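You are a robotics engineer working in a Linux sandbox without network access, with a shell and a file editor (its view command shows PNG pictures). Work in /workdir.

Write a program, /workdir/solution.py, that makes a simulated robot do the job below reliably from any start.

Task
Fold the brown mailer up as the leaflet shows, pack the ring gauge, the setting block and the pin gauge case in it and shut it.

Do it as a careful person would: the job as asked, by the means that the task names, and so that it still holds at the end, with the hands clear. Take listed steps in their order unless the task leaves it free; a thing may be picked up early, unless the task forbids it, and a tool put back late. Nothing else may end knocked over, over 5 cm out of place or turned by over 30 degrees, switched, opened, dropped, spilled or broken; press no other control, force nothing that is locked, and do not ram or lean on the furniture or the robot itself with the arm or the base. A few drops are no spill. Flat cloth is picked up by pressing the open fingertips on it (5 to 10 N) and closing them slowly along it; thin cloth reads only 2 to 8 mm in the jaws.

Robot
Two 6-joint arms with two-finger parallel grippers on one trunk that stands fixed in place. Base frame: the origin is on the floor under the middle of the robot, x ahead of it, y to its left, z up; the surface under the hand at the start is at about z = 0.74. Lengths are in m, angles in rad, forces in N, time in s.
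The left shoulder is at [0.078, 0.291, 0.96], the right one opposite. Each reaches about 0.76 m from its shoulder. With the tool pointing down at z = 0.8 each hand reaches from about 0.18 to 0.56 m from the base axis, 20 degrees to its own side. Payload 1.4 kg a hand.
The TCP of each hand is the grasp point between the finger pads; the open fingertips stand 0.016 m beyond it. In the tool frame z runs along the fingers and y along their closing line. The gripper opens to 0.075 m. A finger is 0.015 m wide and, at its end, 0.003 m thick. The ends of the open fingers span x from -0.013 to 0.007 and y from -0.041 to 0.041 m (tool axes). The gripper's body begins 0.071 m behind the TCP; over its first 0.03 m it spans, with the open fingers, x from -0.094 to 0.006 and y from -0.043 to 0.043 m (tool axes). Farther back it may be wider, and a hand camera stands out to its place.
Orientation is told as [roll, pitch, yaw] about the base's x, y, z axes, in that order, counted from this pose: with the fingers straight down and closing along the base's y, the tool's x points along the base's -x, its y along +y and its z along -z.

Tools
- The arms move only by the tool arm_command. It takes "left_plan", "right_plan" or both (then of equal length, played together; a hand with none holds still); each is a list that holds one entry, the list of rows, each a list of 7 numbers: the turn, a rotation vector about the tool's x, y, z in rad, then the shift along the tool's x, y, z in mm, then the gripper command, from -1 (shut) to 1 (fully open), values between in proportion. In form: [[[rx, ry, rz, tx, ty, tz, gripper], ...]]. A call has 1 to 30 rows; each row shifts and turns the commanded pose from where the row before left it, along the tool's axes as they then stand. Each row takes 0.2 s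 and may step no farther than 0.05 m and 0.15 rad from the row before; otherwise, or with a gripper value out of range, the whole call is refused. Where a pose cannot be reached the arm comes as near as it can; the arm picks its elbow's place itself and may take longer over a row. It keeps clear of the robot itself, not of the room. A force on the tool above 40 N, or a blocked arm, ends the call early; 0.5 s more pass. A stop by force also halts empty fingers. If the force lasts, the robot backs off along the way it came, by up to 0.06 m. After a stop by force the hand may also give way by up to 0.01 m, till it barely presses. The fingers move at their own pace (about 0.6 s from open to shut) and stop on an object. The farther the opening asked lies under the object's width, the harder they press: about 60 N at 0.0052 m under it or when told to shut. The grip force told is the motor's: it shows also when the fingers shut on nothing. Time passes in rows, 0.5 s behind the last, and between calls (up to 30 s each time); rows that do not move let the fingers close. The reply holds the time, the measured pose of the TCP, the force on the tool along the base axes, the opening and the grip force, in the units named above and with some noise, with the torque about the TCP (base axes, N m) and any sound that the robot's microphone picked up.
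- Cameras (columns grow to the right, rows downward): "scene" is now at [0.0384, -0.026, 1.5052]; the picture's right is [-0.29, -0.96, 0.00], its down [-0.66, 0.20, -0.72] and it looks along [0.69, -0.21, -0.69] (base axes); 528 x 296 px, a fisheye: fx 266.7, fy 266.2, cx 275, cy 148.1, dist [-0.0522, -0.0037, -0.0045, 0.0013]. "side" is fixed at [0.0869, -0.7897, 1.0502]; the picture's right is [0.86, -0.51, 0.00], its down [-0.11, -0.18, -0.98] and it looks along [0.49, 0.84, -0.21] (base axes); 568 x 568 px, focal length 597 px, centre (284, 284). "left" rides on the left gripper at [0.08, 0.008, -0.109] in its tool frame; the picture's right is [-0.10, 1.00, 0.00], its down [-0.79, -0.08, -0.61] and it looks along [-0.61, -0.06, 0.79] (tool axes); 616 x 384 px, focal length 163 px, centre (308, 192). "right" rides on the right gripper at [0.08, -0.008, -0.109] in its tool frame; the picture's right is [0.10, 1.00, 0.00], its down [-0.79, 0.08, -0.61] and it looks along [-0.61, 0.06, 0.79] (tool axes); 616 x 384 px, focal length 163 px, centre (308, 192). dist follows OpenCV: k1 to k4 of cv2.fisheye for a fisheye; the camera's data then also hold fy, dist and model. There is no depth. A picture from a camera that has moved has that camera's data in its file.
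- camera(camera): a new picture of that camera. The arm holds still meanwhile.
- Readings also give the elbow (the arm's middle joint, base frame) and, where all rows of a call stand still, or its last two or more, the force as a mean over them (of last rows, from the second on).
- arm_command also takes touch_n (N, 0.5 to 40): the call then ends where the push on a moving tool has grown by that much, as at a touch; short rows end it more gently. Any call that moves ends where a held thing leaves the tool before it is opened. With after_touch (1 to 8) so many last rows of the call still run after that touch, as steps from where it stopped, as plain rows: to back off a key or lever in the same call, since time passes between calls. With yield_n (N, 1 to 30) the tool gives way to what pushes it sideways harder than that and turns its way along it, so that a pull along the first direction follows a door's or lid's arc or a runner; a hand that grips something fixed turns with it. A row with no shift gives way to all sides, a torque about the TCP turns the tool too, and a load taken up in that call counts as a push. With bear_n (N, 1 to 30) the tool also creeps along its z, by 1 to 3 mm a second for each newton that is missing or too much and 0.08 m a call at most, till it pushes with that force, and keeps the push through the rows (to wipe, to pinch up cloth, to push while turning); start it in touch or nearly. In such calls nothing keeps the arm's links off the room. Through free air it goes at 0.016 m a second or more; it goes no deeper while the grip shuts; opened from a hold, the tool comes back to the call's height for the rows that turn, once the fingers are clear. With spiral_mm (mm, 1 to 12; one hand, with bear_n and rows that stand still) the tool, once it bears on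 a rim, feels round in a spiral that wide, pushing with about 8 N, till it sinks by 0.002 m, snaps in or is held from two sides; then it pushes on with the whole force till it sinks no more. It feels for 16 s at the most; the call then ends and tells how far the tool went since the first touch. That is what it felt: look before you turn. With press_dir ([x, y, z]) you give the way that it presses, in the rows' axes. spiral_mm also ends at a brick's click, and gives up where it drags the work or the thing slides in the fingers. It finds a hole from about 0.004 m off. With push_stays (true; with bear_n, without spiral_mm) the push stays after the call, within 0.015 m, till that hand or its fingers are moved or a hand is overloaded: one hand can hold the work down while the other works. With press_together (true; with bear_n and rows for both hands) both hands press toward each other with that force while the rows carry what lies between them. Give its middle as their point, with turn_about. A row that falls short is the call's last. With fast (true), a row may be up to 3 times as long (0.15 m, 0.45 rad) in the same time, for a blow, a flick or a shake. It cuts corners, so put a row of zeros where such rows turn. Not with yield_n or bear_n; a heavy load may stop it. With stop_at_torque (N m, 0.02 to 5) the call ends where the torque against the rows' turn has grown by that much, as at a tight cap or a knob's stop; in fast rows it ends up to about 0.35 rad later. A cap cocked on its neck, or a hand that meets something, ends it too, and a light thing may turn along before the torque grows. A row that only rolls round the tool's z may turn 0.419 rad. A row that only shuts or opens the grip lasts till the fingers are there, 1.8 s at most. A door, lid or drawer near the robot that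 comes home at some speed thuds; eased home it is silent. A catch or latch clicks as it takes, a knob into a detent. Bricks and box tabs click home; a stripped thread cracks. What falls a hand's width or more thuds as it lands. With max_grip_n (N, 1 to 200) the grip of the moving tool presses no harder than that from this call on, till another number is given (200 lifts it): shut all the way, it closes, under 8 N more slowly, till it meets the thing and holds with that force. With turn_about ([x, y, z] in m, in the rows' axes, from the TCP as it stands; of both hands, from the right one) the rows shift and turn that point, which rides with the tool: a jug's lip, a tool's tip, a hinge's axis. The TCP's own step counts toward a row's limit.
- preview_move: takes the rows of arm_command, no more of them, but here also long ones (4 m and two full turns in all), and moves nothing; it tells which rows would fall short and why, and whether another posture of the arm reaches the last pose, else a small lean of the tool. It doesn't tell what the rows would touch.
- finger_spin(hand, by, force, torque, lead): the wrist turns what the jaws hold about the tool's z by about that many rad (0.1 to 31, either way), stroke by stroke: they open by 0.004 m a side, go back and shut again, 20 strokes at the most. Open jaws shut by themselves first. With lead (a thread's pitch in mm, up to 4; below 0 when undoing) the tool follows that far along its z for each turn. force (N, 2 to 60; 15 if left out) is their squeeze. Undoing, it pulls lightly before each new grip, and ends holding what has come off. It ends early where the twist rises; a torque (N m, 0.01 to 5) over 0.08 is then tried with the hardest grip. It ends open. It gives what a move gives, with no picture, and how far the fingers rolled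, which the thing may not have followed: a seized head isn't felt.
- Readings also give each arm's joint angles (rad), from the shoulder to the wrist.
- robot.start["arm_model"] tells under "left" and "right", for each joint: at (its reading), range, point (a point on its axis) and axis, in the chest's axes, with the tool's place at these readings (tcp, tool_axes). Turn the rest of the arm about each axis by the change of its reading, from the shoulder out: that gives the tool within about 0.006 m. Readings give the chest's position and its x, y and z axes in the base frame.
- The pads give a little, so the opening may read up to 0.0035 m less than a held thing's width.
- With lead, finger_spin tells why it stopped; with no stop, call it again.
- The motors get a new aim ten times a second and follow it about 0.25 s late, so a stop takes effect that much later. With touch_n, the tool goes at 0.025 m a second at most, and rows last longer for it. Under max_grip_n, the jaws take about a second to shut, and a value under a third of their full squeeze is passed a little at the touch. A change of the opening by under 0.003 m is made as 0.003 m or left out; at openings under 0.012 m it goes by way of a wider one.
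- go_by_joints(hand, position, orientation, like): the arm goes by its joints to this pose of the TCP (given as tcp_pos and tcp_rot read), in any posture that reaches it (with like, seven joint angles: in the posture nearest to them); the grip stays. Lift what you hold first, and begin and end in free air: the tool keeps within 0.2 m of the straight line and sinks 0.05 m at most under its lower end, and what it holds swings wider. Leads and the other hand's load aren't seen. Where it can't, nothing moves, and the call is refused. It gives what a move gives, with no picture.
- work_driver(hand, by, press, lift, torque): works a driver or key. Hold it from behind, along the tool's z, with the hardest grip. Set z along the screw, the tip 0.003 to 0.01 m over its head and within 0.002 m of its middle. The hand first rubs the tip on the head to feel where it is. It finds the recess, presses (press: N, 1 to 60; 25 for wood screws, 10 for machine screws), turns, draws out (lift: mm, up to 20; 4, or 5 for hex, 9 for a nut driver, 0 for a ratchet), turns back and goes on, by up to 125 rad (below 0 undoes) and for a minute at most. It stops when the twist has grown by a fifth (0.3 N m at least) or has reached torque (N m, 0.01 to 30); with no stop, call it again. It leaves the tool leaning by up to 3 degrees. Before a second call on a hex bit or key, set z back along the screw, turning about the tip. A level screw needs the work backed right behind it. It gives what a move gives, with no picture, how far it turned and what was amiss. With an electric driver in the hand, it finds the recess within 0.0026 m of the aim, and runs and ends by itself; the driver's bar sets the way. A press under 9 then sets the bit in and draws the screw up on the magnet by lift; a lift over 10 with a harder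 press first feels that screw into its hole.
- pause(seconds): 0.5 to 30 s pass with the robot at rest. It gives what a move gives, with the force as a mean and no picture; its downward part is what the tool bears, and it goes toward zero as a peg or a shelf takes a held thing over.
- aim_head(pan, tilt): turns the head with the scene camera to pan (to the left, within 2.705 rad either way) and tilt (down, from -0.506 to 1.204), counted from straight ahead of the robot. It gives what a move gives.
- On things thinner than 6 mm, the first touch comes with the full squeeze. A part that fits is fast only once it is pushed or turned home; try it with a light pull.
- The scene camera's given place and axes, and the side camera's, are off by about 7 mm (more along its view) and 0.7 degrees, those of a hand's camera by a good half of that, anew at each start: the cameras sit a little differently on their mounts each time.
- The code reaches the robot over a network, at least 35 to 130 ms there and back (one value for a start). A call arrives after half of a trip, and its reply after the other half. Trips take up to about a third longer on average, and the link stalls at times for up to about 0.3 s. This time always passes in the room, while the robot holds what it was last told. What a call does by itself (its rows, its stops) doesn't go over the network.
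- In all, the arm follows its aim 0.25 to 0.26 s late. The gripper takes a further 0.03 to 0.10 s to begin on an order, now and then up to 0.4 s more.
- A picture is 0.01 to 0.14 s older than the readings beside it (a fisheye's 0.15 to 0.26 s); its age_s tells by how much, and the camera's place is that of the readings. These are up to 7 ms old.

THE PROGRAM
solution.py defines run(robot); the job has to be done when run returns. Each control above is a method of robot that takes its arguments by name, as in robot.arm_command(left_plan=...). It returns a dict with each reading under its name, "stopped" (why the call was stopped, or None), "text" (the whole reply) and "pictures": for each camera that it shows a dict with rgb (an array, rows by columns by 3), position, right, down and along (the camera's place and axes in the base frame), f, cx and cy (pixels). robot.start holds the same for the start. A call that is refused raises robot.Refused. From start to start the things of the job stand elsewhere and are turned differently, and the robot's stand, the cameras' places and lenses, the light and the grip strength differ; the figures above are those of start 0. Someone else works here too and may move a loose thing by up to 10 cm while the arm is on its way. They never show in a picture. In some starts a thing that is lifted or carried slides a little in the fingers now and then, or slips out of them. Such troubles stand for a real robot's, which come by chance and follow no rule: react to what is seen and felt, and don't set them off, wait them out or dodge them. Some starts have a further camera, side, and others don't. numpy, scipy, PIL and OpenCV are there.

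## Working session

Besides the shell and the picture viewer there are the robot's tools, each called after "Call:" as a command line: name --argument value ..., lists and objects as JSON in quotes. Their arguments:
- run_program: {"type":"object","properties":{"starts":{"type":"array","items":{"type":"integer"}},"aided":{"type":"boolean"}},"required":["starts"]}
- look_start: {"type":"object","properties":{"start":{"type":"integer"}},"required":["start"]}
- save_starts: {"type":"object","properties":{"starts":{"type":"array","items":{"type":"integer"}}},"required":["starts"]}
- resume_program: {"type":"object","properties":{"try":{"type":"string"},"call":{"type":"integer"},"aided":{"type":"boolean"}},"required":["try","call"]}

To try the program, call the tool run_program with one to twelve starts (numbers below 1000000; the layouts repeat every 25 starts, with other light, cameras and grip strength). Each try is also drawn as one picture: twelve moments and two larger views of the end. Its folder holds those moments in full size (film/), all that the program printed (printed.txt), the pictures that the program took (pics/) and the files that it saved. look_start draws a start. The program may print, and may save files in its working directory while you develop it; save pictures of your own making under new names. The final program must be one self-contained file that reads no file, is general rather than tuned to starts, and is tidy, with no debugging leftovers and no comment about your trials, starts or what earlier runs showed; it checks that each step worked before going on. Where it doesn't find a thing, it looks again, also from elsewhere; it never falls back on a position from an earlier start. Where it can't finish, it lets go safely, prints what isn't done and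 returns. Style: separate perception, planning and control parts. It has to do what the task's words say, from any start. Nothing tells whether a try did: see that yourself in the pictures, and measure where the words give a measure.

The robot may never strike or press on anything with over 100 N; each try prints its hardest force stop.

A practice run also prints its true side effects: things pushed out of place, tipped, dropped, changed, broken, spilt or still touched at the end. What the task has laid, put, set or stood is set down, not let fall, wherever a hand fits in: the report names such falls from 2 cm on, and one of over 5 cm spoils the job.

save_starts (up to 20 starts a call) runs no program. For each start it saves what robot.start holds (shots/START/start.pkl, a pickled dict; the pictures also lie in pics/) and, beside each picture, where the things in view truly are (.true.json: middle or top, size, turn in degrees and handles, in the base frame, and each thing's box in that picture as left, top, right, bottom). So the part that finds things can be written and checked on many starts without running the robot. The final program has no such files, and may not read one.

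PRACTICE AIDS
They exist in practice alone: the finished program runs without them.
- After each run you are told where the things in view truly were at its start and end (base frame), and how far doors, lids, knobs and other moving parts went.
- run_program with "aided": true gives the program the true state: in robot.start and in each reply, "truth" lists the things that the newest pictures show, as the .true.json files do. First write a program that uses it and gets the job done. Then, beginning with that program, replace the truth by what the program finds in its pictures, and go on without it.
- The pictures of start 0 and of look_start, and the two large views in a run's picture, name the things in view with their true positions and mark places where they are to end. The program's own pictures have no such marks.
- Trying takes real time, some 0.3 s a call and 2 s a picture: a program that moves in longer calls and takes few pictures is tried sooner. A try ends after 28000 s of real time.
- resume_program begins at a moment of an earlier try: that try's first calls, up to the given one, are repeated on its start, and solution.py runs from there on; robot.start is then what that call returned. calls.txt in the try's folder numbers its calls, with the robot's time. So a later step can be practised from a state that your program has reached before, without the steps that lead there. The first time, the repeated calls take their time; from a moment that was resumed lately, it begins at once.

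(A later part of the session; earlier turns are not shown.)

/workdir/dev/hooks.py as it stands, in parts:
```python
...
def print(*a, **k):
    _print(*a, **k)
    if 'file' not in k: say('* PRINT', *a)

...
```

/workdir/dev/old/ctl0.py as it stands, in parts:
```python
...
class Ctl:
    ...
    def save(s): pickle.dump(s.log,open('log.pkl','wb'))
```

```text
truly, at the start (base frame, m): brown mailer middle [0.426, -0.046, 0.741], turned -91.0 degrees; ring gauge middle [0.549, 0.441, 0.748], turned -99.0 degrees; brown mailer inside top [0.43, -0.046, 0.743], turned -91.0 degrees; setting block middle [0.466, 0.324, 0.748], turned -71.0 degrees; pin gauge case middle [0.5, -0.381, 0.748], turned 76.0 degrees; brown mailer left front ear middle [0.332, 0.083, 0.741], turned to -0.0 degrees (shut 90.0, open 0.0); brown mailer left wall top middle [0.43, 0.133, 0.741], turned to 0.0 degrees (shut 90.0, open 0.0); brown mailer left outer wall middle [0.429, 0.094, 0.741], turned to 0.0 degrees (shut 90.0, open 0.0); brown mailer left inner wall middle [0.43, 0.173, 0.741], turned to 0.0 degrees (shut 90.0, open 0.0); brown mailer front wall middle [0.329, -0.045, 0.741], turned to 0.0 degrees (shut 90.0, open 0.0); brown mailer left back ear middle [0.525, 0.08, 0.741], turned to 0.0 degrees (shut 90.0, open 0.0); brown mailer right inner wall middle [0.423, -0.265, 0.741], turned to 0.0 degrees (shut 90.0, open 0.0); brown mailer right wall top middle [0.423, -0.226, 0.741], turned to 0.0 degrees (shut 90.0, open 0.0); brown mailer right front ear middle [0.328, -0.172, 0.741], turned to -0.0 degrees (shut 90.0, open 0.0); brown mailer back wall middle [0.525, -0.048, 0.741], turned to -0.0 degrees (shut 90.0, open 0.0); brown mailer right outer wall middle [0.424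, -0.186, 0.741], turned to -0.0 degrees (shut 90.0, open 0.0)
truly, at the end (base frame, m): brown mailer middle [0.389, 0.008, 0.741], turned -86.0 degrees; ring gauge middle [0.377, 0.052, 0.751], turned -96.0 degrees; brown mailer inside top [0.393, 0.008, 0.743], turned -86.0 degrees; setting block middle [0.397, 0.003, 0.751], turned 3.0 degrees; pin gauge case middle [0.387, -0.045, 0.751], turned 5.0 degrees; brown mailer right wall top middle [0.396, -0.092, 0.814], turned to 91.4 degrees (shut 90.0, open 0.0); brown mailer left wall top middle [0.383, 0.108, 0.814], turned to 92.1 degrees (shut 90.0, open 0.0); brown mailer right outer wall middle [0.396, -0.095, 0.778], turned to 89.6 degrees (shut 90.0, open 0.0); brown mailer left outer wall middle [0.383, 0.111, 0.778], turned to 89.6 degrees (shut 90.0, open 0.0); brown mailer right front ear middle [0.362, -0.094, 0.777], turned to 89.6 degrees (shut 90.0, open 0.0); brown mailer right inner wall middle [0.395, -0.088, 0.778], turned to 88.0 degrees (shut 90.0, open 0.0); brown mailer left inner wall middle [0.383, 0.104, 0.778], turned to 87.3 degrees (shut 90.0, open 0.0); brown mailer left lid wing middle [0.385, 0.1, 0.785], turned to 89.3 degrees (shut 90.0, open 0.0); brown mailer left front ear middle [0.349, 0.106, 0.777], turned to 89.6 degrees (shut 90.0, open 0.0); brown mailer left back ear middle [0.416, 0.11, 0.776], turned to 89.6 degrees (shut 90.0, open 0.0); brown mailer right back ear middle [0.429, -0.09, 0.776], turned to 89.6 degrees (shut 90.0, open 0.0)
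truly, parts that move: brown mailer left front ear turns from 90 (shut) to 0 (open) degrees: -0 at the start, -17.3 to 172 on the way, 89.6 at the end; brown mailer left wall top turns from 90 (shut) to 0 (open) degrees: 0 at the start, -0.7 to 94.9 on the way, 92.1 at the end; brown mailer left outer wall turns from 90 (shut) to 0 (open) degrees: 0 at the start, -0.6 to 90.4 on the way, 89.6 at the end; brown mailer left inner wall turns from 90 (shut) to 0 (open) degrees: 0 at the start, 0 to 122.7 on the way, 87.3 at the end; brown mailer front wall turns from 90 (shut) to 0 (open) degrees: 0 at the start, 0 to 144.1 on the way, 89.4 at the end; brown mailer left back ear turns from 90 (shut) to 0 (open) degrees: 0 at the start, -27.1 to 172 on the way, 89.6 at the end; brown mailer right inner wall turns from 90 (shut) to 0 (open) degrees: 0 at the start, 0 to 110.5 on the way, 88 at the end; brown mailer right wall top turns from 90 (shut) to 0 (open) degrees: 0 at the start, -1 to 99.6 on the way, 91.4 at the end
The mailer is folded, packed and shut.

start 121: the program ran to its end; ended at 1032 s after 468 calls; force stops 0; side effects: none; picture: runs/132_start121/film.png
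truly, at the start (base frame, m): brown mailer middle [0.297, 0.046, 0.741], turned -94.0 degrees; ring gauge middle [0.275, 0.379, 0.748], turned 48.0 degrees; brown mailer inside top [0.301, 0.046, 0.743], turned -94.0 degrees; setting block middle [0.522, 0.422, 0.748], turned 168.0 degrees; pin gauge case middle [0.458, -0.261, 0.748], turned -111.0 degrees; brown mailer left inner wall middle [0.314, 0.265, 0.741], turned to 0.0 degrees (shut 90.0, open 0.0); brown mailer right outer wall middle [0.286, -0.093, 0.741], turned to -0.0 degrees (shut 90.0, open 0.0); brown mailer front wall middle [0.199, 0.054, 0.741], turned to 0.0 degrees (shut 90.0, open 0.0); brown mailer left wall top middle [0.311, 0.226, 0.741], turned to 0.0 degrees (shut 90.0, open 0.0); brown mailer right front ear middle [0.19, -0.073, 0.741], turned to -0.0 degrees (shut 90.0, open 0.0); brown mailer right wall top middle [0.283, -0.133, 0.741], turned to 0.0 degrees (shut 90.0, open 0.0); brown mailer back wall middle [0.395, 0.039, 0.741], turned to -0.0 degrees (shut 90.0, open 0.0); brown mailer left outer wall middle [0.308, 0.186, 0.741], turned to 0.0 degrees (shut 90.0, open 0.0); brown mailer right back ear middle [0.383, -0.088, 0.741], turned to 0.0 degrees (shut 90.0, open 0.0); brown mailer right inner wall middle [0.28, -0.172, 0.741], turned to 0.0 degrees (shut 90.0, open 0.0); brown mailer left back ear middle [0.403, 0.166, 0.741], turned to 0.0 degrees (shut 90.0, open 0.0)
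truly, at the end (base frame, m): brown mailer middle [0.401, 0.001, 0.741], turned -88.0 degrees; ring gauge middle [0.396, 0.05, 0.751], turned 109.0 degrees; setting block middle [0.396, 0.0, 0.751], turned -177.0 degrees; pin gauge case middle [0.398, -0.048, 0.751], turned -178.0 degrees; brown mailer left wall top middle [0.398, 0.101, 0.814], turned to 91.6 degrees (shut 90.0, open 0.0); brown mailer right wall top middle [0.405, -0.099, 0.814], turned to 91.6 degrees (shut 90.0, open 0.0); brown mailer left outer wall middle [0.398, 0.105, 0.778], turned to 89.6 degrees (shut 90.0, open 0.0); brown mailer left front ear middle [0.364, 0.1, 0.777], turned to 89.6 degrees (shut 90.0, open 0.0); brown mailer left inner wall middle [0.398, 0.098, 0.778], turned to 87.8 degrees (shut 90.0, open 0.0); brown mailer left lid wing middle [0.4, 0.094, 0.785], turned to 89.3 degrees (shut 90.0, open 0.0); brown mailer right outer wall middle [0.405, -0.102, 0.778], turned to 89.6 degrees (shut 90.0, open 0.0); brown mailer left back ear middle [0.431, 0.103, 0.776], turned to 89.6 degrees (shut 90.0, open 0.0); brown mailer right front ear middle [0.37, -0.1, 0.777], turned to 89.6 degrees (shut 90.0, open 0.0); brown mailer right inner wall middle [0.404, -0.095, 0.778], turned to 87.8 degrees (shut 90.0, open 0.0); brown mailer right lid wing middle [0.406, -0.087, 0.785], turned to 98.5 degrees (shut 90.0, open 0.0); brown mailer lid middle [0.402, 0.001, 0.812], turned to 91.5 degrees (shut 90.0, open 0.0)
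truly, parts that move: brown mailer left inner wall turns from 90 (shut) to 0 (open) degrees: 0 at the start, 0 to 124.3 on the way, 87.8 at the end; brown mailer right outer wall turns from 90 (shut) to 0 (open) degrees: -0 at the start, -5.7 to 90.3 on the way, 89.6 at the end; brown mailer front wall turns from 90 (shut) to 0 (open) degrees: 0 at the start, 0 to 144.7 on the way, 89.4 at the end; brown mailer left wall top turns from 90 (shut) to 0 (open) degrees: 0 at the start, -0.8 to 94.9 on the way, 91.6 at the end; brown mailer right front ear turns from 90 (shut) to 0 (open) degrees: -0 at the start, -18.9 to 172 on the way, 89.6 at the end; brown mailer right wall top turns from 90 (shut) to 0 (open) degrees: 0 at the start, -1 to 99.7 on the way, 91.6 at the end; brown mailer back wall turns from 90 (shut) to 0 (open) degrees: -0 at the start, -0.1 to 147.6 on the way, 90.7 at the end; brown mailer left outer wall turns from 90 (shut) to 0 (open) degrees: 0 at the start, -0.1 to 90.4 on the way, 89.6 at the end
The mailer is folded, packed and shut.

start 122: the program ran to its end; ended at 1086 s after 510 calls; force stops 0; side effects: none; picture: runs/132_start122/film.png
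truly, at the start (base frame, m): brown mailer middle [0.369, 0.026, 0.741], turned -87.0 degrees; ring gauge middle [0.666, 0.331, 0.748], turned 120.0 degrees; brown mailer inside top [0.373, 0.027, 0.743], turned -87.0 degrees; setting block middle [0.262, 0.249, 0.748], turned 6.0 degrees; pin gauge case middle [0.513, -0.418, 0.748], turned -114.0 degrees; brown mailer right front ear middle [0.278, -0.105, 0.741], turned to -0.0 degrees (shut 90.0, open 0.0); brown mailer right outer wall middle [0.376, -0.113, 0.741], turned to -0.0 degrees (shut 90.0, open 0.0); brown mailer left front ear middle [0.267, 0.15, 0.741], turned to -0.0 degrees (shut 90.0, open 0.0); brown mailer right wall top middle [0.377, -0.153, 0.741], turned to 0.0 degrees (shut 90.0, open 0.0); brown mailer left outer wall middle [0.363, 0.166, 0.741], turned to 0.0 degrees (shut 90.0, open 0.0); brown mailer right inner wall middle [0.379, -0.192, 0.741], turned to 0.0 degrees (shut 90.0, open 0.0); brown mailer left wall top middle [0.362, 0.206, 0.741], turned to 0.0 degrees (shut 90.0, open 0.0); brown mailer left inner wall middle [0.36, 0.245, 0.741], turned to 0.0 degrees (shut 90.0, open 0.0); brown mailer front wall middle [0.272, 0.022, 0.741], turned to 0.0 degrees (shut 90.0, open 0.0); brown mailer right back ear middle [0.472, -0.097, 0.741], turned to 0.0 degrees (shut 90.0, open 0.0); brown mailer left back ear middle [0.46, 0.158, 0.741], turned to 0.0 degrees (shut 90.0, open 0.0)
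truly, at the end (base frame, m): brown mailer middle [0.4, 0.002, 0.741], turned -86.0 degrees; ring gauge middle [0.392, 0.052, 0.751], turned 128.0 degrees; brown mailer inside top [0.404, 0.003, 0.743], turned -86.0 degrees; setting block middle [0.405, 0.0, 0.751], turned 4.0 degrees; pin gauge case middle [0.397, -0.049, 0.751], turned -174.0 degrees; brown mailer right wall top middle [0.407, -0.098, 0.814], turned to 91.2 degrees (shut 90.0, open 0.0); brown mailer left wall top middle [0.393, 0.102, 0.814], turned to 91.7 degrees (shut 90.0, open 0.0); brown mailer right outer wall middle [0.407, -0.101, 0.778], turned to 89.6 degrees (shut 90.0, open 0.0); brown mailer left outer wall middle [0.393, 0.106, 0.778], turned to 89.6 degrees (shut 90.0, open 0.0); brown mailer right front ear middle [0.373, -0.1, 0.777], turned to 89.6 degrees (shut 90.0, open 0.0); brown mailer right inner wall middle [0.407, -0.094, 0.778], turned to 88.2 degrees (shut 90.0, open 0.0); brown mailer left front ear middle [0.359, 0.1, 0.777], turned to 89.6 degrees (shut 90.0, open 0.0); brown mailer left inner wall middle [0.394, 0.099, 0.778], turned to 87.7 degrees (shut 90.0, open 0.0); brown mailer left lid wing middle [0.396, 0.095, 0.785], turned to 89.2 degrees (shut 90.0, open 0.0); brown mailer left back ear middle [0.427, 0.105, 0.776], turned to 89.6 degrees (shut 90.0, open 0.0); brown mailer lid middle [0.401, 0.002, 0.812], turned to 91.5 degrees (shut 90.0, open 0.0)
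truly, parts that move: brown mailer right front ear turns from 90 (shut) to 0 (open) degrees: -0 at the start, -16.7 to 172 on the way, 89.6 at the end; brown mailer right outer wall turns from 90 (shut) to 0 (open) degrees: -0 at the start, -4.6 to 90.3 on the way, 89.6 at the end; brown mailer left front ear turns from 90 (shut) to 0 (open) degrees: -0 at the start, -16.7 to 172 on the way, 89.6 at the end; brown mailer right wall top turns from 90 (shut) to 0 (open) degrees: 0 at the start, -0.7 to 99.3 on the way, 91.2 at the end; brown mailer left outer wall turns from 90 (shut) to 0 (open) degrees: 0 at the start, -0.5 to 90.5 on the way, 89.6 at the end; brown mailer right inner wall turns from 90 (shut) to 0 (open) degrees: 0 at the start, 0 to 110.9 on the way, 88.2 at the end; brown mailer left wall top turns from 90 (shut) to 0 (open) degrees: 0 at the start, -0.7 to 94.9 on the way, 91.7 at the end; brown mailer left inner wall turns from 90 (shut) to 0 (open) degrees: 0 at the start, 0 to 121 on the way, 87.7 at the end
The mailer is folded, packed and shut.

start 123: the program ran to its end; ended at 1024 s after 487 calls; force stops 0; side effects: none; picture: runs/132_start123/film.png
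truly, at the start (base frame, m): brown mailer middle [0.363, -0.086, 0.741], turned -64.0 degrees; ring gauge middle [0.329, 0.267, 0.748], turned -50.0 degrees; brown mailer inside top [0.367, -0.084, 0.743], turned -64.0 degrees; setting block middle [0.493, 0.252, 0.748], turned -77.0 degrees; pin gauge case middle [0.323, -0.384, 0.748], turned -92.0 degrees; brown mailer right front ear middle [0.332, -0.243, 0.741], turned to -0.0 degrees (shut 90.0, open 0.0); brown mailer right outer wall middle [0.425, -0.211, 0.741], turned to -0.0 degrees (shut 90.0, open 0.0); brown mailer right wall top middle [0.442, -0.247, 0.741], turned to 0.0 degrees (shut 90.0, open 0.0); brown mailer right inner wall middle [0.459, -0.282, 0.741], turned to 0.0 degrees (shut 90.0, open 0.0); brown mailer left wall top middle [0.284, 0.076, 0.741], turned to 0.0 degrees (shut 90.0, open 0.0); brown mailer left inner wall middle [0.267, 0.111, 0.741], turned to 0.0 degrees (shut 90.0, open 0.0); brown mailer front wall middle [0.275, -0.128, 0.741], turned to 0.0 degrees (shut 90.0, open 0.0); brown mailer left outer wall middle [0.302, 0.04, 0.741], turned to 0.0 degrees (shut 90.0, open 0.0); brown mailer left back ear middle [0.394, 0.072, 0.741], turned to 0.0 degrees (shut 90.0, open 0.0); brown mailer right back ear middle [0.506, -0.158, 0.741], turned to 0.0 degrees (shut 90.0, open 0.0); brown mailer left front ear middle [0.22, -0.013, 0.741], turned to -0.0 degrees (shut 90.0, open 0.0)
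truly, at the end (base frame, m): brown mailer middle [0.4, 0.011, 0.741], turned -85.0 degrees; ring gauge middle [0.385, 0.056, 0.751], turned -72.0 degrees; brown mailer inside top [0.404, 0.011, 0.743], turned -85.0 degrees; setting block middle [0.401, 0.006, 0.751], turned 4.0 degrees; pin gauge case middle [0.4, -0.042, 0.751], turned 4.0 degrees; brown mailer right wall top middle [0.408, -0.089, 0.814], turned to 91.7 degrees (shut 90.0, open 0.0); brown mailer left wall top middle [0.391, 0.111, 0.814], turned to 92.0 degrees (shut 90.0, open 0.0); brown mailer right outer wall middle [0.408, -0.092, 0.778], turned to 89.6 degrees (shut 90.0, open 0.0); brown mailer left outer wall middle [0.391, 0.114, 0.778], turned to 89.6 degrees (shut 90.0, open 0.0); brown mailer right front ear middle [0.374, -0.092, 0.777], turned to 89.6 degrees (shut 90.0, open 0.0); brown mailer right inner wall middle [0.408, -0.085, 0.778], turned to 87.8 degrees (shut 90.0, open 0.0); brown mailer left inner wall middle [0.391, 0.107, 0.778], turned to 87.4 degrees (shut 90.0, open 0.0); brown mailer left lid wing middle [0.393, 0.103, 0.785], turned to 89.2 degrees (shut 90.0, open 0.0); brown mailer left front ear middle [0.357, 0.108, 0.777], turned to 89.6 degrees (shut 90.0, open 0.0); brown mailer right back ear middle [0.441, -0.086, 0.776], turned to 89.6 degrees (shut 90.0, open 0.0); brown mailer left back ear middle [0.424, 0.113, 0.776], turned to 89.6 degrees (shut 90.0, open 0.0)
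truly, parts that move: brown mailer right front ear turns from 90 (shut) to 0 (open) degrees: -0 at the start, -18.1 to 172 on the way, 89.6 at the end; brown mailer right outer wall turns from 90 (shut) to 0 (open) degrees: -0 at the start, -6.2 to 90.3 on the way, 89.6 at the end; brown mailer right wall top turns from 90 (shut) to 0 (open) degrees: 0 at the start, -0.9 to 99.7 on the way, 91.7 at the end; brown mailer right inner wall turns from 90 (shut) to 0 (open) degrees: 0 at the start, 0 to 103.5 on the way, 87.8 at the end; brown mailer left wall top turns from 90 (shut) to 0 (open) degrees: 0 at the start, -0.7 to 94.9 on the way, 92 at the end; brown mailer left inner wall turns from 90 (shut) to 0 (open) degrees: 0 at the start, 0 to 110.7 on the way, 87.4 at the end; brown mailer front wall turns from 90 (shut) to 0 (open) degrees: 0 at the start, 0 to 144.4 on the way, 89.4 at the end; brown mailer left outer wall turns from 90 (shut) to 0 (open) degrees: 0 at the start, 0 to 90.3 on the way, 89.6 at the end
The mailer is folded, packed and shut.
```

```bash
cd /workdir; ls runs/132_start112/film; ls runs/132_start112/pics | tail -30 | tr '\n' ' '; python3 - <<'EOF'
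from PIL import Image
im=Image.open('/workdir/runs/132_start112/film.png'); print(im.size)
EOF
```

```text
00_0s.png
01_77s.png
02_178s.png
03_281s.png
04_396s.png
05_522s.png
06_673s.png
07_777s.png
08_818s.png
09_856s.png
10_943s.png
11_1021s.png
467_scene.json 467_scene.png 468_left.json 468_left.png 469_right.json 469_right.png 478_scene.json 478_scene.png 479_left.json 479_left.png 480_right.json 480_right.png 483_scene.json 483_scene.png 484_left.json 484_left.png 485_right.json 485_right.png 494_scene.json 494_scene.png 495_left.json 495_left.png 496_right.json 496_right.png 505_scene.json 505_scene.png 506_left.json 506_left.png 507_right.json 507_right.png (1280, 1000)
```

View /workdir/runs/132_start112/film.png

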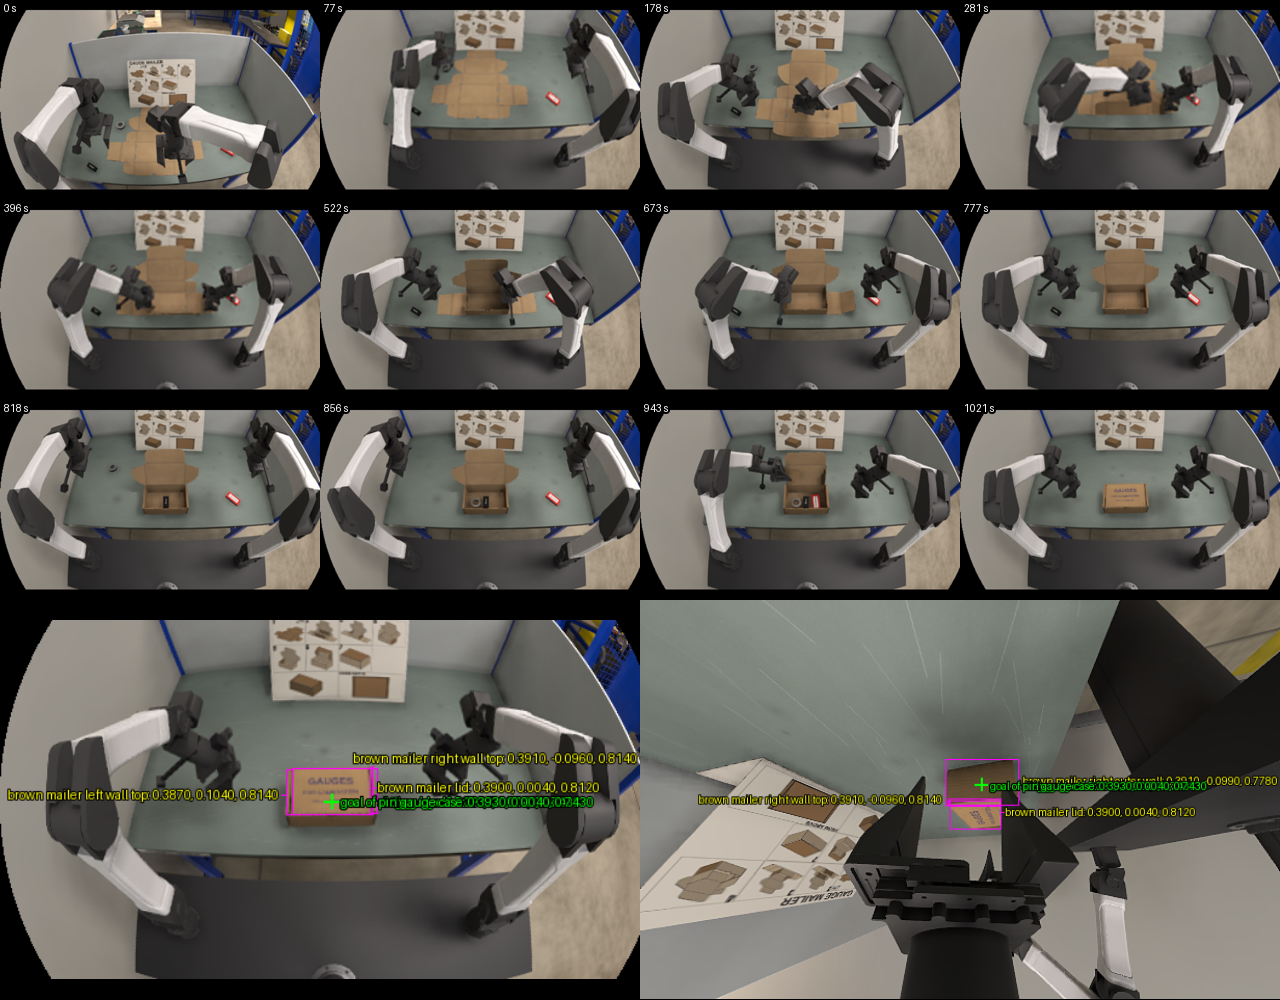

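```bash
cd /workdir; cat > dev/ends.py <<'EOF'
import sys,glob,json,numpy as np
from PIL import Image,ImageDraw
ds=sorted(glob.glob('/workdir/runs/%s_start*'%sys.argv[1])); W,H=210,170
sheet=Image.new('RGB',(W*6,H*((len(ds)+2)//3)))
for i,d in enumerate(ds):
    fs=sorted(glob.glob(d+'/pics/*_scene.png'))
    for j,f in enumerate((fs[-7],fs[-1])):
        im=Image.open(f).convert('RGB'); a=np.asarray(Image.open(fs[-1]).convert('RGB')).astype(float)
        m=(a[...,0]>a[...,1]*1.12)&(a[...,1]>a[...,2]*1.12)&(a[...,0]>60); m[:95]=0; m[185:]=0; m[:,:190]=0; m[:,380:]=0
        y,x=[np.median(v) for v in np.nonzero(m)]
        c=im.crop((int(x-56),int(y-55),int(x+56),int(y+36))).resize((W,H),Image.LANCZOS); ImageDraw.Draw(c).text((3,3),d.split('start')[1],fill=(255,255,0))
        sheet.paste(c,((i%3*2+j)*W,i//3*H))
sheet.save('/workdir/dev/ends_%s.png'%sys.argv[1])
EOF
python3 dev/ends.py 132
```

```text
(no output)
```

View /workdir/dev/ends_132.png

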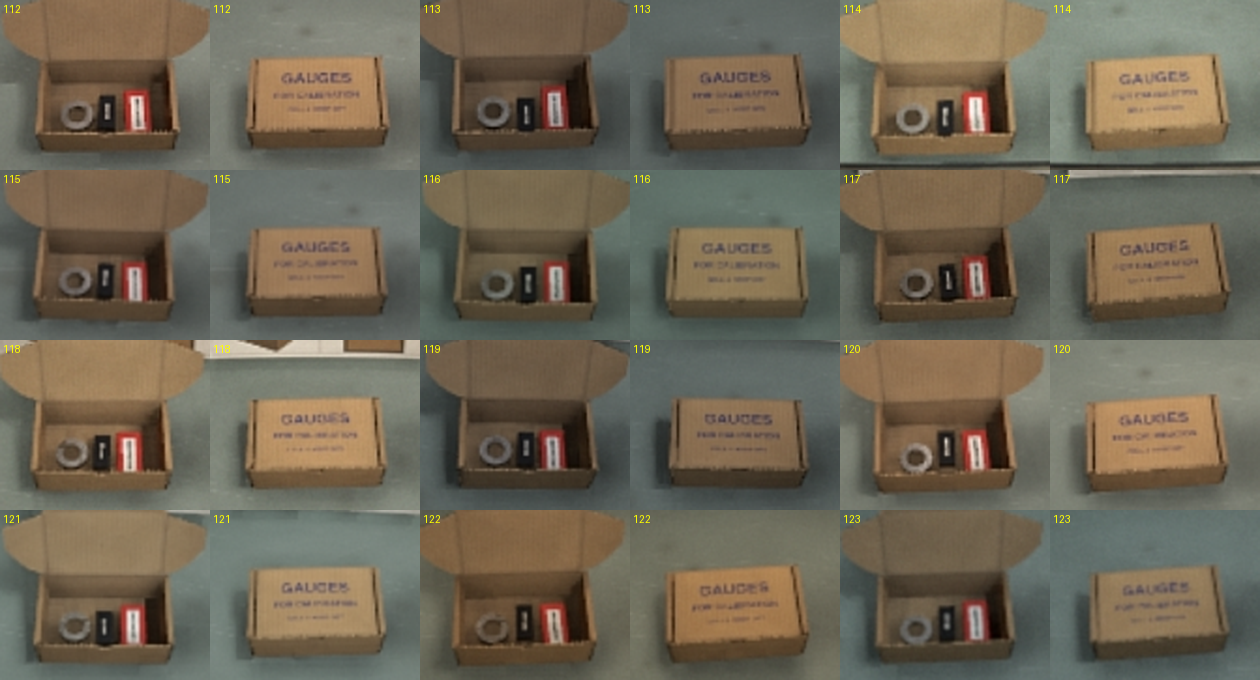

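Call:
run_program --starts '[125,126,127,128,129,130,131,132,133,134,135,136]'

```text
start 125: the program ran to its end; ended at 1079 s after 517 calls; force stops 0; side effects: none; picture: runs/133_start125/film.png
truly, at the start (base frame, m): brown mailer middle [0.406, -0.03, 0.741], turned -68.0 degrees; ring gauge middle [0.526, 0.323, 0.748], turned -11.0 degrees; brown mailer inside top [0.409, -0.029, 0.743], turned -68.0 degrees; setting block middle [0.338, 0.319, 0.748], turned -43.0 degrees; pin gauge case middle [0.623, -0.304, 0.748], turned 59.0 degrees; brown mailer left wall top middle [0.338, 0.136, 0.741], turned to 0.0 degrees (shut 90.0, open 0.0); brown mailer left inner wall middle [0.323, 0.172, 0.741], turned to 0.0 degrees (shut 90.0, open 0.0); brown mailer left outer wall middle [0.353, 0.099, 0.741], turned to 0.0 degrees (shut 90.0, open 0.0); brown mailer left back ear middle [0.447, 0.124, 0.741], turned to 0.0 degrees (shut 90.0, open 0.0); brown mailer left front ear middle [0.268, 0.051, 0.741], turned to -0.0 degrees (shut 90.0, open 0.0); brown mailer front wall middle [0.315, -0.067, 0.741], turned to 0.0 degrees (shut 90.0, open 0.0); brown mailer left lid wing middle [0.54, 0.154, 0.741], turned to 0.0 degrees (shut 90.0, open 0.0); brown mailer back wall middle [0.496, 0.007, 0.741], turned to -0.0 degrees (shut 90.0, open 0.0); brown mailer right front ear middle [0.364, -0.185, 0.741], turned to -0.0 degrees (shut 90.0, open 0.0); brown mailer lid middle [0.586, 0.043, 0.741], turned to -0.0 degrees (shut 90.0, open 0.0); brown mailer right outer wall middle [0.459, -0.16, 0.741], turned to -0.0 degrees (shut 90.0, open 0.0)
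truly, at the end (base frame, m): brown mailer middle [0.399, 0.006, 0.741], turned -85.0 degrees; ring gauge middle [0.389, 0.055, 0.751], turned -7.0 degrees; brown mailer inside top [0.403, 0.006, 0.743], turned -85.0 degrees; setting block middle [0.402, 0.003, 0.751], turned 4.0 degrees; pin gauge case middle [0.402, -0.044, 0.751], turned 4.0 degrees; brown mailer right wall top middle [0.408, -0.094, 0.815], turned to 89.8 degrees (shut 90.0, open 0.0); brown mailer left wall top middle [0.391, 0.106, 0.814], turned to 91.6 degrees (shut 90.0, open 0.0); brown mailer right outer wall middle [0.408, -0.097, 0.778], turned to 89.6 degrees (shut 90.0, open 0.0); brown mailer right front ear middle [0.374, -0.097, 0.777], turned to 89.6 degrees (shut 90.0, open 0.0); brown mailer right inner wall middle [0.407, -0.09, 0.779], turned to 89.7 degrees (shut 90.0, open 0.0); brown mailer left outer wall middle [0.39, 0.109, 0.778], turned to 89.6 degrees (shut 90.0, open 0.0); brown mailer right back ear middle [0.441, -0.091, 0.776], turned to 89.6 degrees (shut 90.0, open 0.0); brown mailer right lid wing middle [0.408, -0.082, 0.785], turned to 98.2 degrees (shut 90.0, open 0.0); brown mailer left front ear middle [0.357, 0.103, 0.777], turned to 89.6 degrees (shut 90.0, open 0.0); brown mailer left inner wall middle [0.391, 0.102, 0.778], turned to 87.8 degrees (shut 90.0, open 0.0); brown mailer left lid wing middle [0.393, 0.098, 0.785], turned to 89.3 degrees (shut 90.0, open 0.0)
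truly, parts that move: brown mailer left wall top turns from 90 (shut) to 0 (open) degrees: 0 at the start, -0.7 to 94.7 on the way, 91.6 at the end; brown mailer left inner wall turns from 90 (shut) to 0 (open) degrees: 0 at the start, 0 to 110.3 on the way, 87.8 at the end; brown mailer left outer wall turns from 90 (shut) to 0 (open) degrees: 0 at the start, -0.4 to 90.5 on the way, 89.6 at the end; brown mailer left back ear turns from 90 (shut) to 0 (open) degrees: 0 at the start, -27.4 to 172 on the way, 89.6 at the end; brown mailer left front ear turns from 90 (shut) to 0 (open) degrees: -0 at the start, -16.3 to 172 on the way, 89.6 at the end; brown mailer front wall turns from 90 (shut) to 0 (open) degrees: 0 at the start, 0 to 143.6 on the way, 89.4 at the end; brown mailer left lid wing turns from 90 (shut) to 0 (open) degrees: 0 at the start, -39 to 172 on the way, 89.3 at the end; brown mailer back wall turns from 90 (shut) to 0 (open) degrees: -0 at the start, -0 to 147.4 on the way, 90.7 at the end
The mailer is folded, packed and shut.

start 126: the program ran to its end; ended at 1088 s after 510 calls; force stops 0; side effects: none; picture: runs/133_start126/film.png
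truly, at the start (base frame, m): brown mailer middle [0.306, 0.0, 0.741], turned -108.0 degrees; ring gauge middle [0.392, 0.327, 0.748], turned -48.0 degrees; brown mailer inside top [0.309, -0.001, 0.743], turned -108.0 degrees; setting block middle [0.501, 0.241, 0.748], turned -22.0 degrees; pin gauge case middle [0.315, -0.308, 0.748], turned 179.0 degrees; brown mailer left wall top middle [0.362, 0.171, 0.741], turned to 0.0 degrees (shut 90.0, open 0.0); brown mailer left inner wall middle [0.374, 0.208, 0.741], turned to 0.0 degrees (shut 90.0, open 0.0); brown mailer left outer wall middle [0.35, 0.133, 0.741], turned to 0.0 degrees (shut 90.0, open 0.0); brown mailer right back ear middle [0.357, -0.151, 0.741], turned to 0.0 degrees (shut 90.0, open 0.0); brown mailer right outer wall middle [0.262, -0.132, 0.741], turned to -0.0 degrees (shut 90.0, open 0.0); brown mailer left front ear middle [0.254, 0.152, 0.741], turned to -0.0 degrees (shut 90.0, open 0.0); brown mailer back wall middle [0.399, -0.03, 0.741], turned to -0.0 degrees (shut 90.0, open 0.0); brown mailer right wall top middle [0.249, -0.17, 0.741], turned to 0.0 degrees (shut 90.0, open 0.0); brown mailer right front ear middle [0.174, -0.09, 0.741], turned to -0.0 degrees (shut 90.0, open 0.0); brown mailer right inner wall middle [0.237, -0.208, 0.741], turned to 0.0 degrees (shut 90.0, open 0.0); brown mailer left back ear middle [0.437, 0.091, 0.741], turned to 0.0 degrees (shut 90.0, open 0.0)
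truly, at the end (base frame, m): brown mailer middle [0.38, 0.008, 0.741], turned -85.0 degrees; setting block middle [0.374, 0.008, 0.751], turned 5.0 degrees; pin gauge case middle [0.386, -0.039, 0.751], turned -175.0 degrees; brown mailer right wall top middle [0.389, -0.092, 0.815], turned to 90.3 degrees (shut 90.0, open 0.0); brown mailer left wall top middle [0.372, 0.108, 0.814], turned to 92.1 degrees (shut 90.0, open 0.0); brown mailer right outer wall middle [0.389, -0.095, 0.778], turned to 89.6 degrees (shut 90.0, open 0.0); brown mailer right front ear middle [0.355, -0.095, 0.777], turned to 89.6 degrees (shut 90.0, open 0.0); brown mailer right inner wall middle [0.388, -0.088, 0.778], turned to 89.1 degrees (shut 90.0, open 0.0); brown mailer left outer wall middle [0.372, 0.111, 0.778], turned to 89.6 degrees (shut 90.0, open 0.0); brown mailer right lid wing middle [0.389, -0.08, 0.785], turned to 98.7 degrees (shut 90.0, open 0.0); brown mailer right back ear middle [0.422, -0.089, 0.776], turned to 89.6 degrees (shut 90.0, open 0.0); brown mailer left front ear middle [0.338, 0.105, 0.777], turned to 89.6 degrees (shut 90.0, open 0.0); brown mailer left inner wall middle [0.373, 0.104, 0.778], turned to 87.4 degrees (shut 90.0, open 0.0); brown mailer left lid wing middle [0.375, 0.1, 0.785], turned to 89.2 degrees (shut 90.0, open 0.0); brown mailer left back ear middle [0.406, 0.11, 0.776], turned to 89.6 degrees (shut 90.0, open 0.0); brown mailer lid middle [0.381, 0.008, 0.812], turned to 91.5 degrees (shut 90.0, open 0.0)
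truly, parts that move: brown mailer left wall top turns from 90 (shut) to 0 (open) degrees: 0 at the start, -0.8 to 94.9 on the way, 92.1 at the end; brown mailer left inner wall turns from 90 (shut) to 0 (open) degrees: 0 at the start, 0 to 111.7 on the way, 87.4 at the end; brown mailer left outer wall turns from 90 (shut) to 0 (open) degrees: 0 at the start, -0.5 to 91.3 on the way, 89.6 at the end; brown mailer right back ear turns from 90 (shut) to 0 (open) degrees: 0 at the start, -27.6 to 172 on the way, 89.6 at the end; brown mailer right outer wall turns from 90 (shut) to 0 (open) degrees: -0 at the start, -5.7 to 90.4 on the way, 89.6 at the end; brown mailer left front ear turns from 90 (shut) to 0 (open) degrees: -0 at the start, -16.9 to 172 on the way, 89.6 at the end; brown mailer back wall turns from 90 (shut) to 0 (open) degrees: -0 at the start, -0 to 147.4 on the way, 90.7 at the end; brown mailer right wall top turns from 90 (shut) to 0 (open) degrees: 0 at the start, -1 to 93.5 on the way, 90.3 at the end
The mailer is folded, packed and shut.

start 127: the program ran to its end; ended at 1018 s after 483 calls; force stops 0; side effects: none; picture: runs/133_start127/film.png
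truly, at the start (base frame, m): brown mailer middle [0.389, 0.031, 0.741], turned -88.0 degrees; ring gauge middle [0.727, 0.368, 0.748], turned -105.0 degrees; brown mailer inside top [0.393, 0.031, 0.743], turned -88.0 degrees; setting block middle [0.535, 0.274, 0.748], turned 149.0 degrees; pin gauge case middle [0.511, -0.377, 0.748], turned -105.0 degrees; brown mailer right front ear middle [0.297, -0.1, 0.741], turned to -0.0 degrees (shut 90.0, open 0.0); brown mailer right outer wall middle [0.394, -0.109, 0.741], turned to -0.0 degrees (shut 90.0, open 0.0); brown mailer right wall top middle [0.396, -0.149, 0.741], turned to 0.0 degrees (shut 90.0, open 0.0); brown mailer front wall middle [0.292, 0.027, 0.741], turned to 0.0 degrees (shut 90.0, open 0.0); brown mailer right inner wall middle [0.397, -0.188, 0.741], turned to 0.0 degrees (shut 90.0, open 0.0); brown mailer right back ear middle [0.491, -0.093, 0.741], turned to 0.0 degrees (shut 90.0, open 0.0); brown mailer back wall middle [0.488, 0.034, 0.741], turned to -0.0 degrees (shut 90.0, open 0.0); brown mailer left front ear middle [0.288, 0.155, 0.741], turned to -0.0 degrees (shut 90.0, open 0.0); brown mailer left outer wall middle [0.385, 0.171, 0.741], turned to 0.0 degrees (shut 90.0, open 0.0); brown mailer right lid wing middle [0.588, -0.082, 0.741], turned to 0.0 degrees (shut 90.0, open 0.0); brown mailer lid middle [0.584, 0.038, 0.741], turned to -0.0 degrees (shut 90.0, open 0.0)
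truly, at the end (base frame, m): brown mailer middle [0.391, 0.001, 0.741], turned -92.0 degrees; ring gauge middle [0.389, 0.048, 0.751], turned -98.0 degrees; brown mailer inside top [0.395, 0.001, 0.743], turned -92.0 degrees; setting block middle [0.394, 0.0, 0.751], turned 176.0 degrees; pin gauge case middle [0.387, -0.048, 0.751], turned -180.0 degrees; brown mailer left wall top middle [0.395, 0.101, 0.814], turned to 91.7 degrees (shut 90.0, open 0.0); brown mailer right wall top middle [0.388, -0.099, 0.814], turned to 91.3 degrees (shut 90.0, open 0.0); brown mailer left outer wall middle [0.395, 0.104, 0.778], turned to 89.6 degrees (shut 90.0, open 0.0); brown mailer left front ear middle [0.361, 0.102, 0.777], turned to 89.6 degrees (shut 90.0, open 0.0); brown mailer left inner wall middle [0.395, 0.097, 0.778], turned to 87.7 degrees (shut 90.0, open 0.0); brown mailer left lid wing middle [0.396, 0.093, 0.785], turned to 89.2 degrees (shut 90.0, open 0.0); brown mailer left back ear middle [0.428, 0.1, 0.776], turned to 89.6 degrees (shut 90.0, open 0.0); brown mailer right outer wall middle [0.388, -0.103, 0.778], turned to 89.6 degrees (shut 90.0, open 0.0); brown mailer right front ear middle [0.354, -0.098, 0.777], turned to 89.6 degrees (shut 90.0, open 0.0); brown mailer right inner wall middle [0.388, -0.096, 0.778], turned to 88.1 degrees (shut 90.0, open 0.0); brown mailer right back ear middle [0.421, -0.1, 0.776], turned to 89.6 degrees (shut 90.0, open 0.0)
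truly, parts that move: brown mailer right front ear turns from 90 (shut) to 0 (open) degrees: -0 at the start, -17.4 to 172 on the way, 89.6 at the end; brown mailer right outer wall turns from 90 (shut) to 0 (open) degrees: -0 at the start, -5.8 to 90.3 on the way, 89.6 at the end; brown mailer right wall top turns from 90 (shut) to 0 (open) degrees: 0 at the start, -1 to 99.8 on the way, 91.3 at the end; brown mailer front wall turns from 90 (shut) to 0 (open) degrees: 0 at the start, 0 to 144.1 on the way, 89.4 at the end; brown mailer right inner wall turns from 90 (shut) to 0 (open) degrees: 0 at the start, 0 to 107.2 on the way, 88.1 at the end; brown mailer right back ear turns from 90 (shut) to 0 (open) degrees: 0 at the start, -26.8 to 172 on the way, 89.6 at the end; brown mailer back wall turns from 90 (shut) to 0 (open) degrees: -0 at the start, -0 to 147.2 on the way, 90.7 at the end; brown mailer left front ear turns from 90 (shut) to 0 (open) degrees: -0 at the start, -17.4 to 172 on the way, 89.6 at the end
The mailer is folded, packed and shut.

start 128: the program ran to its end; ended at 1059 s after 495 calls; force stops 0; side effects: none; picture: runs/133_start128/film.png
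truly, at the start (base frame, m): brown mailer middle [0.349, -0.005, 0.741], turned -98.0 degrees; ring gauge middle [0.485, 0.337, 0.748], turned -25.0 degrees; brown mailer inside top [0.353, -0.005, 0.743], turned -98.0 degrees; setting block middle [0.506, 0.159, 0.748], turned 115.0 degrees; pin gauge case middle [0.476, -0.406, 0.748], turned 40.0 degrees; brown mailer right outer wall middle [0.329, -0.143, 0.741], turned to -0.0 degrees (shut 90.0, open 0.0); brown mailer right wall top middle [0.323, -0.183, 0.741], turned to 0.0 degrees (shut 90.0, open 0.0); brown mailer right front ear middle [0.235, -0.117, 0.741], turned to -0.0 degrees (shut 90.0, open 0.0); brown mailer right inner wall middle [0.317, -0.221, 0.741], turned to 0.0 degrees (shut 90.0, open 0.0); brown mailer right back ear middle [0.426, -0.145, 0.741], turned to 0.0 degrees (shut 90.0, open 0.0); brown mailer front wall middle [0.252, 0.009, 0.741], turned to 0.0 degrees (shut 90.0, open 0.0); brown mailer back wall middle [0.446, -0.019, 0.741], turned to -0.0 degrees (shut 90.0, open 0.0); brown mailer right lid wing middle [0.524, -0.151, 0.741], turned to 0.0 degrees (shut 90.0, open 0.0); brown mailer lid middle [0.541, -0.033, 0.741], turned to -0.0 degrees (shut 90.0, open 0.0); brown mailer left front ear middle [0.271, 0.136, 0.741], turned to -0.0 degrees (shut 90.0, open 0.0); brown mailer left outer wall middle [0.369, 0.134, 0.741], turned to 0.0 degrees (shut 90.0, open 0.0)
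truly, at the end (base frame, m): brown mailer middle [0.41, 0.0, 0.741], turned -87.0 degrees; ring gauge middle [0.404, 0.049, 0.751], turned -22.0 degrees; brown mailer inside top [0.414, 0.001, 0.743], turned -87.0 degrees; setting block middle [0.405, -0.002, 0.751], turned -177.0 degrees; brown mailer left wall top middle [0.405, 0.101, 0.814], turned to 92.4 degrees (shut 90.0, open 0.0); brown mailer right wall top middle [0.415, -0.1, 0.814], turned to 90.6 degrees (shut 90.0, open 0.0); brown mailer left outer wall middle [0.405, 0.104, 0.778], turned to 89.6 degrees (shut 90.0, open 0.0); brown mailer right outer wall middle [0.415, -0.103, 0.778], turned to 89.6 degrees (shut 90.0, open 0.0); brown mailer left front ear middle [0.371, 0.099, 0.777], turned to 89.6 degrees (shut 90.0, open 0.0); brown mailer left inner wall middle [0.405, 0.097, 0.778], turned to 87.0 degrees (shut 90.0, open 0.0); brown mailer left lid wing middle [0.407, 0.093, 0.785], turned to 89.2 degrees (shut 90.0, open 0.0); brown mailer right front ear middle [0.381, -0.101, 0.777], turned to 89.6 degrees (shut 90.0, open 0.0); brown mailer left back ear middle [0.439, 0.102, 0.776], turned to 89.6 degrees (shut 90.0, open 0.0); brown mailer right inner wall middle [0.415, -0.096, 0.778], turned to 88.8 degrees (shut 90.0, open 0.0); brown mailer right back ear middle [0.448, -0.098, 0.776], turned to 89.6 degrees (shut 90.0, open 0.0); brown mailer right lid wing middle [0.416, -0.087, 0.785], turned to 98.6 degrees (shut 90.0, open 0.0)
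truly, parts that move: brown mailer right outer wall turns from 90 (shut) to 0 (open) degrees: -0 at the start, -5.9 to 90.4 on the way, 89.6 at the end; brown mailer right wall top turns from 90 (shut) to 0 (open) degrees: 0 at the start, -1 to 93.5 on the way, 90.6 at the end; brown mailer right front ear turns from 90 (shut) to 0 (open) degrees: -0 at the start, -19.3 to 172 on the way, 89.6 at the end; brown mailer right inner wall turns from 90 (shut) to 0 (open) degrees: 0 at the start, 0 to 125.4 on the way, 88.8 at the end; brown mailer right back ear turns from 90 (shut) to 0 (open) degrees: 0 at the start, -25.6 to 172 on the way, 89.6 at the end; brown mailer front wall turns from 90 (shut) to 0 (open) degrees: 0 at the start, 0 to 144.9 on the way, 89.4 at the end; brown mailer back wall turns from 90 (shut) to 0 (open) degrees: -0 at the start, -0.1 to 146.5 on the way, 90.7 at the end; brown mailer right lid wing turns from 90 (shut) to 0 (open) degrees: 0 at the start, -8.5 to 172 on the way, 98.6 at the end
The mailer is folded, packed and shut.

start 129: the program ran to its end; ended at 1004 s after 469 calls; force stops 0; side effects: none; picture: runs/133_start129/film.png
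truly, at the start (base frame, m): brown mailer middle [0.376, -0.001, 0.741], turned -82.0 degrees; ring gauge middle [0.259, 0.26, 0.748], turned -92.0 degrees; brown mailer inside top [0.38, -0.001, 0.743], turned -82.0 degrees; setting block middle [0.438, 0.394, 0.748], turned 144.0 degrees; pin gauge case middle [0.447, -0.425, 0.748], turned -156.0 degrees; brown mailer left inner wall middle [0.346, 0.216, 0.741], turned to 0.0 degrees (shut 90.0, open 0.0); brown mailer left wall top middle [0.351, 0.177, 0.741], turned to 0.0 degrees (shut 90.0, open 0.0); brown mailer right front ear middle [0.298, -0.141, 0.741], turned to 0.0 degrees (shut 90.0, open 0.0); brown mailer front wall middle [0.279, -0.015, 0.741], turned to 0.0 degrees (shut 90.0, open 0.0); brown mailer left outer wall middle [0.357, 0.137, 0.741], turned to -0.0 degrees (shut 90.0, open 0.0); brown mailer left front ear middle [0.263, 0.111, 0.741], turned to -0.0 degrees (shut 90.0, open 0.0); brown mailer right outer wall middle [0.396, -0.14, 0.741], turned to -0.0 degrees (shut 90.0, open 0.0); brown mailer left back ear middle [0.454, 0.138, 0.741], turned to 0.0 degrees (shut 90.0, open 0.0); brown mailer right wall top middle [0.401, -0.179, 0.741], turned to 0.0 degrees (shut 90.0, open 0.0); brown mailer right inner wall middle [0.407, -0.218, 0.741], turned to 0.0 degrees (shut 90.0, open 0.0); brown mailer right back ear middle [0.49, -0.114, 0.741], turned to 0.0 degrees (shut 90.0, open 0.0)
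truly, at the end (base frame, m): brown mailer middle [0.409, -0.001, 0.741], turned -89.0 degrees; ring gauge middle [0.41, 0.048, 0.751], turned -138.0 degrees; brown mailer inside top [0.413, 0.0, 0.743], turned -89.0 degrees; setting block middle [0.417, -0.002, 0.751], turned 178.0 degrees; pin gauge case middle [0.404, -0.047, 0.751], turned -178.0 degrees; brown mailer left wall top middle [0.408, 0.1, 0.814], turned to 92.4 degrees (shut 90.0, open 0.0); brown mailer right wall top middle [0.41, -0.101, 0.814], turned to 90.9 degrees (shut 90.0, open 0.0); brown mailer left outer wall middle [0.408, 0.103, 0.778], turned to 89.6 degrees (shut 90.0, open 0.0); brown mailer right outer wall middle [0.41, -0.104, 0.778], turned to 89.6 degrees (shut 90.0, open 0.0); brown mailer left inner wall middle [0.408, 0.096, 0.778], turned to 87.1 degrees (shut 90.0, open 0.0); brown mailer left lid wing middle [0.41, 0.092, 0.785], turned to 89.3 degrees (shut 90.0, open 0.0); brown mailer left front ear middle [0.374, 0.099, 0.777], turned to 89.6 degrees (shut 90.0, open 0.0); brown mailer right front ear middle [0.376, -0.101, 0.777], turned to 89.6 degrees (shut 90.0, open 0.0); brown mailer left back ear middle [0.441, 0.1, 0.776], turned to 89.6 degrees (shut 90.0, open 0.0); brown mailer right inner wall middle [0.41, -0.097, 0.778], turned to 88.6 degrees (shut 90.0, open 0.0); brown mailer lid middle [0.41, -0.001, 0.812], turned to 91.5 degrees (shut 90.0, open 0.0)
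truly, parts that move: brown mailer left inner wall turns from 90 (shut) to 0 (open) degrees: 0 at the start, 0 to 123.9 on the way, 87.1 at the end; brown mailer left wall top turns from 90 (shut) to 0 (open) degrees: 0 at the start, -0.7 to 94.9 on the way, 92.4 at the end; brown mailer right front ear turns from 90 (shut) to 0 (open) degrees: 0 at the start, -18.2 to 172 on the way, 89.6 at the end; brown mailer front wall turns from 90 (shut) to 0 (open) degrees: 0 at the start, 0 to 144.5 on the way, 89.4 at the end; brown mailer left outer wall turns from 90 (shut) to 0 (open) degrees: -0 at the start, -0 to 90.4 on the way, 89.6 at the end; brown mailer left front ear turns from 90 (shut) to 0 (open) degrees: -0 at the start, -18.2 to 172 on the way, 89.6 at the end; brown mailer right outer wall turns from 90 (shut) to 0 (open) degrees: -0 at the start, -6.4 to 90.4 on the way, 89.6 at the end; brown mailer left back ear turns from 90 (shut) to 0 (open) degrees: 0 at the start, -26.8 to 172 on the way, 89.6 at the end
The mailer is folded, packed and shut.

start 130: the program ran to its end; ended at 1039 s after 493 calls; force stops 0; side effects: none; picture: runs/133_start130/film.png
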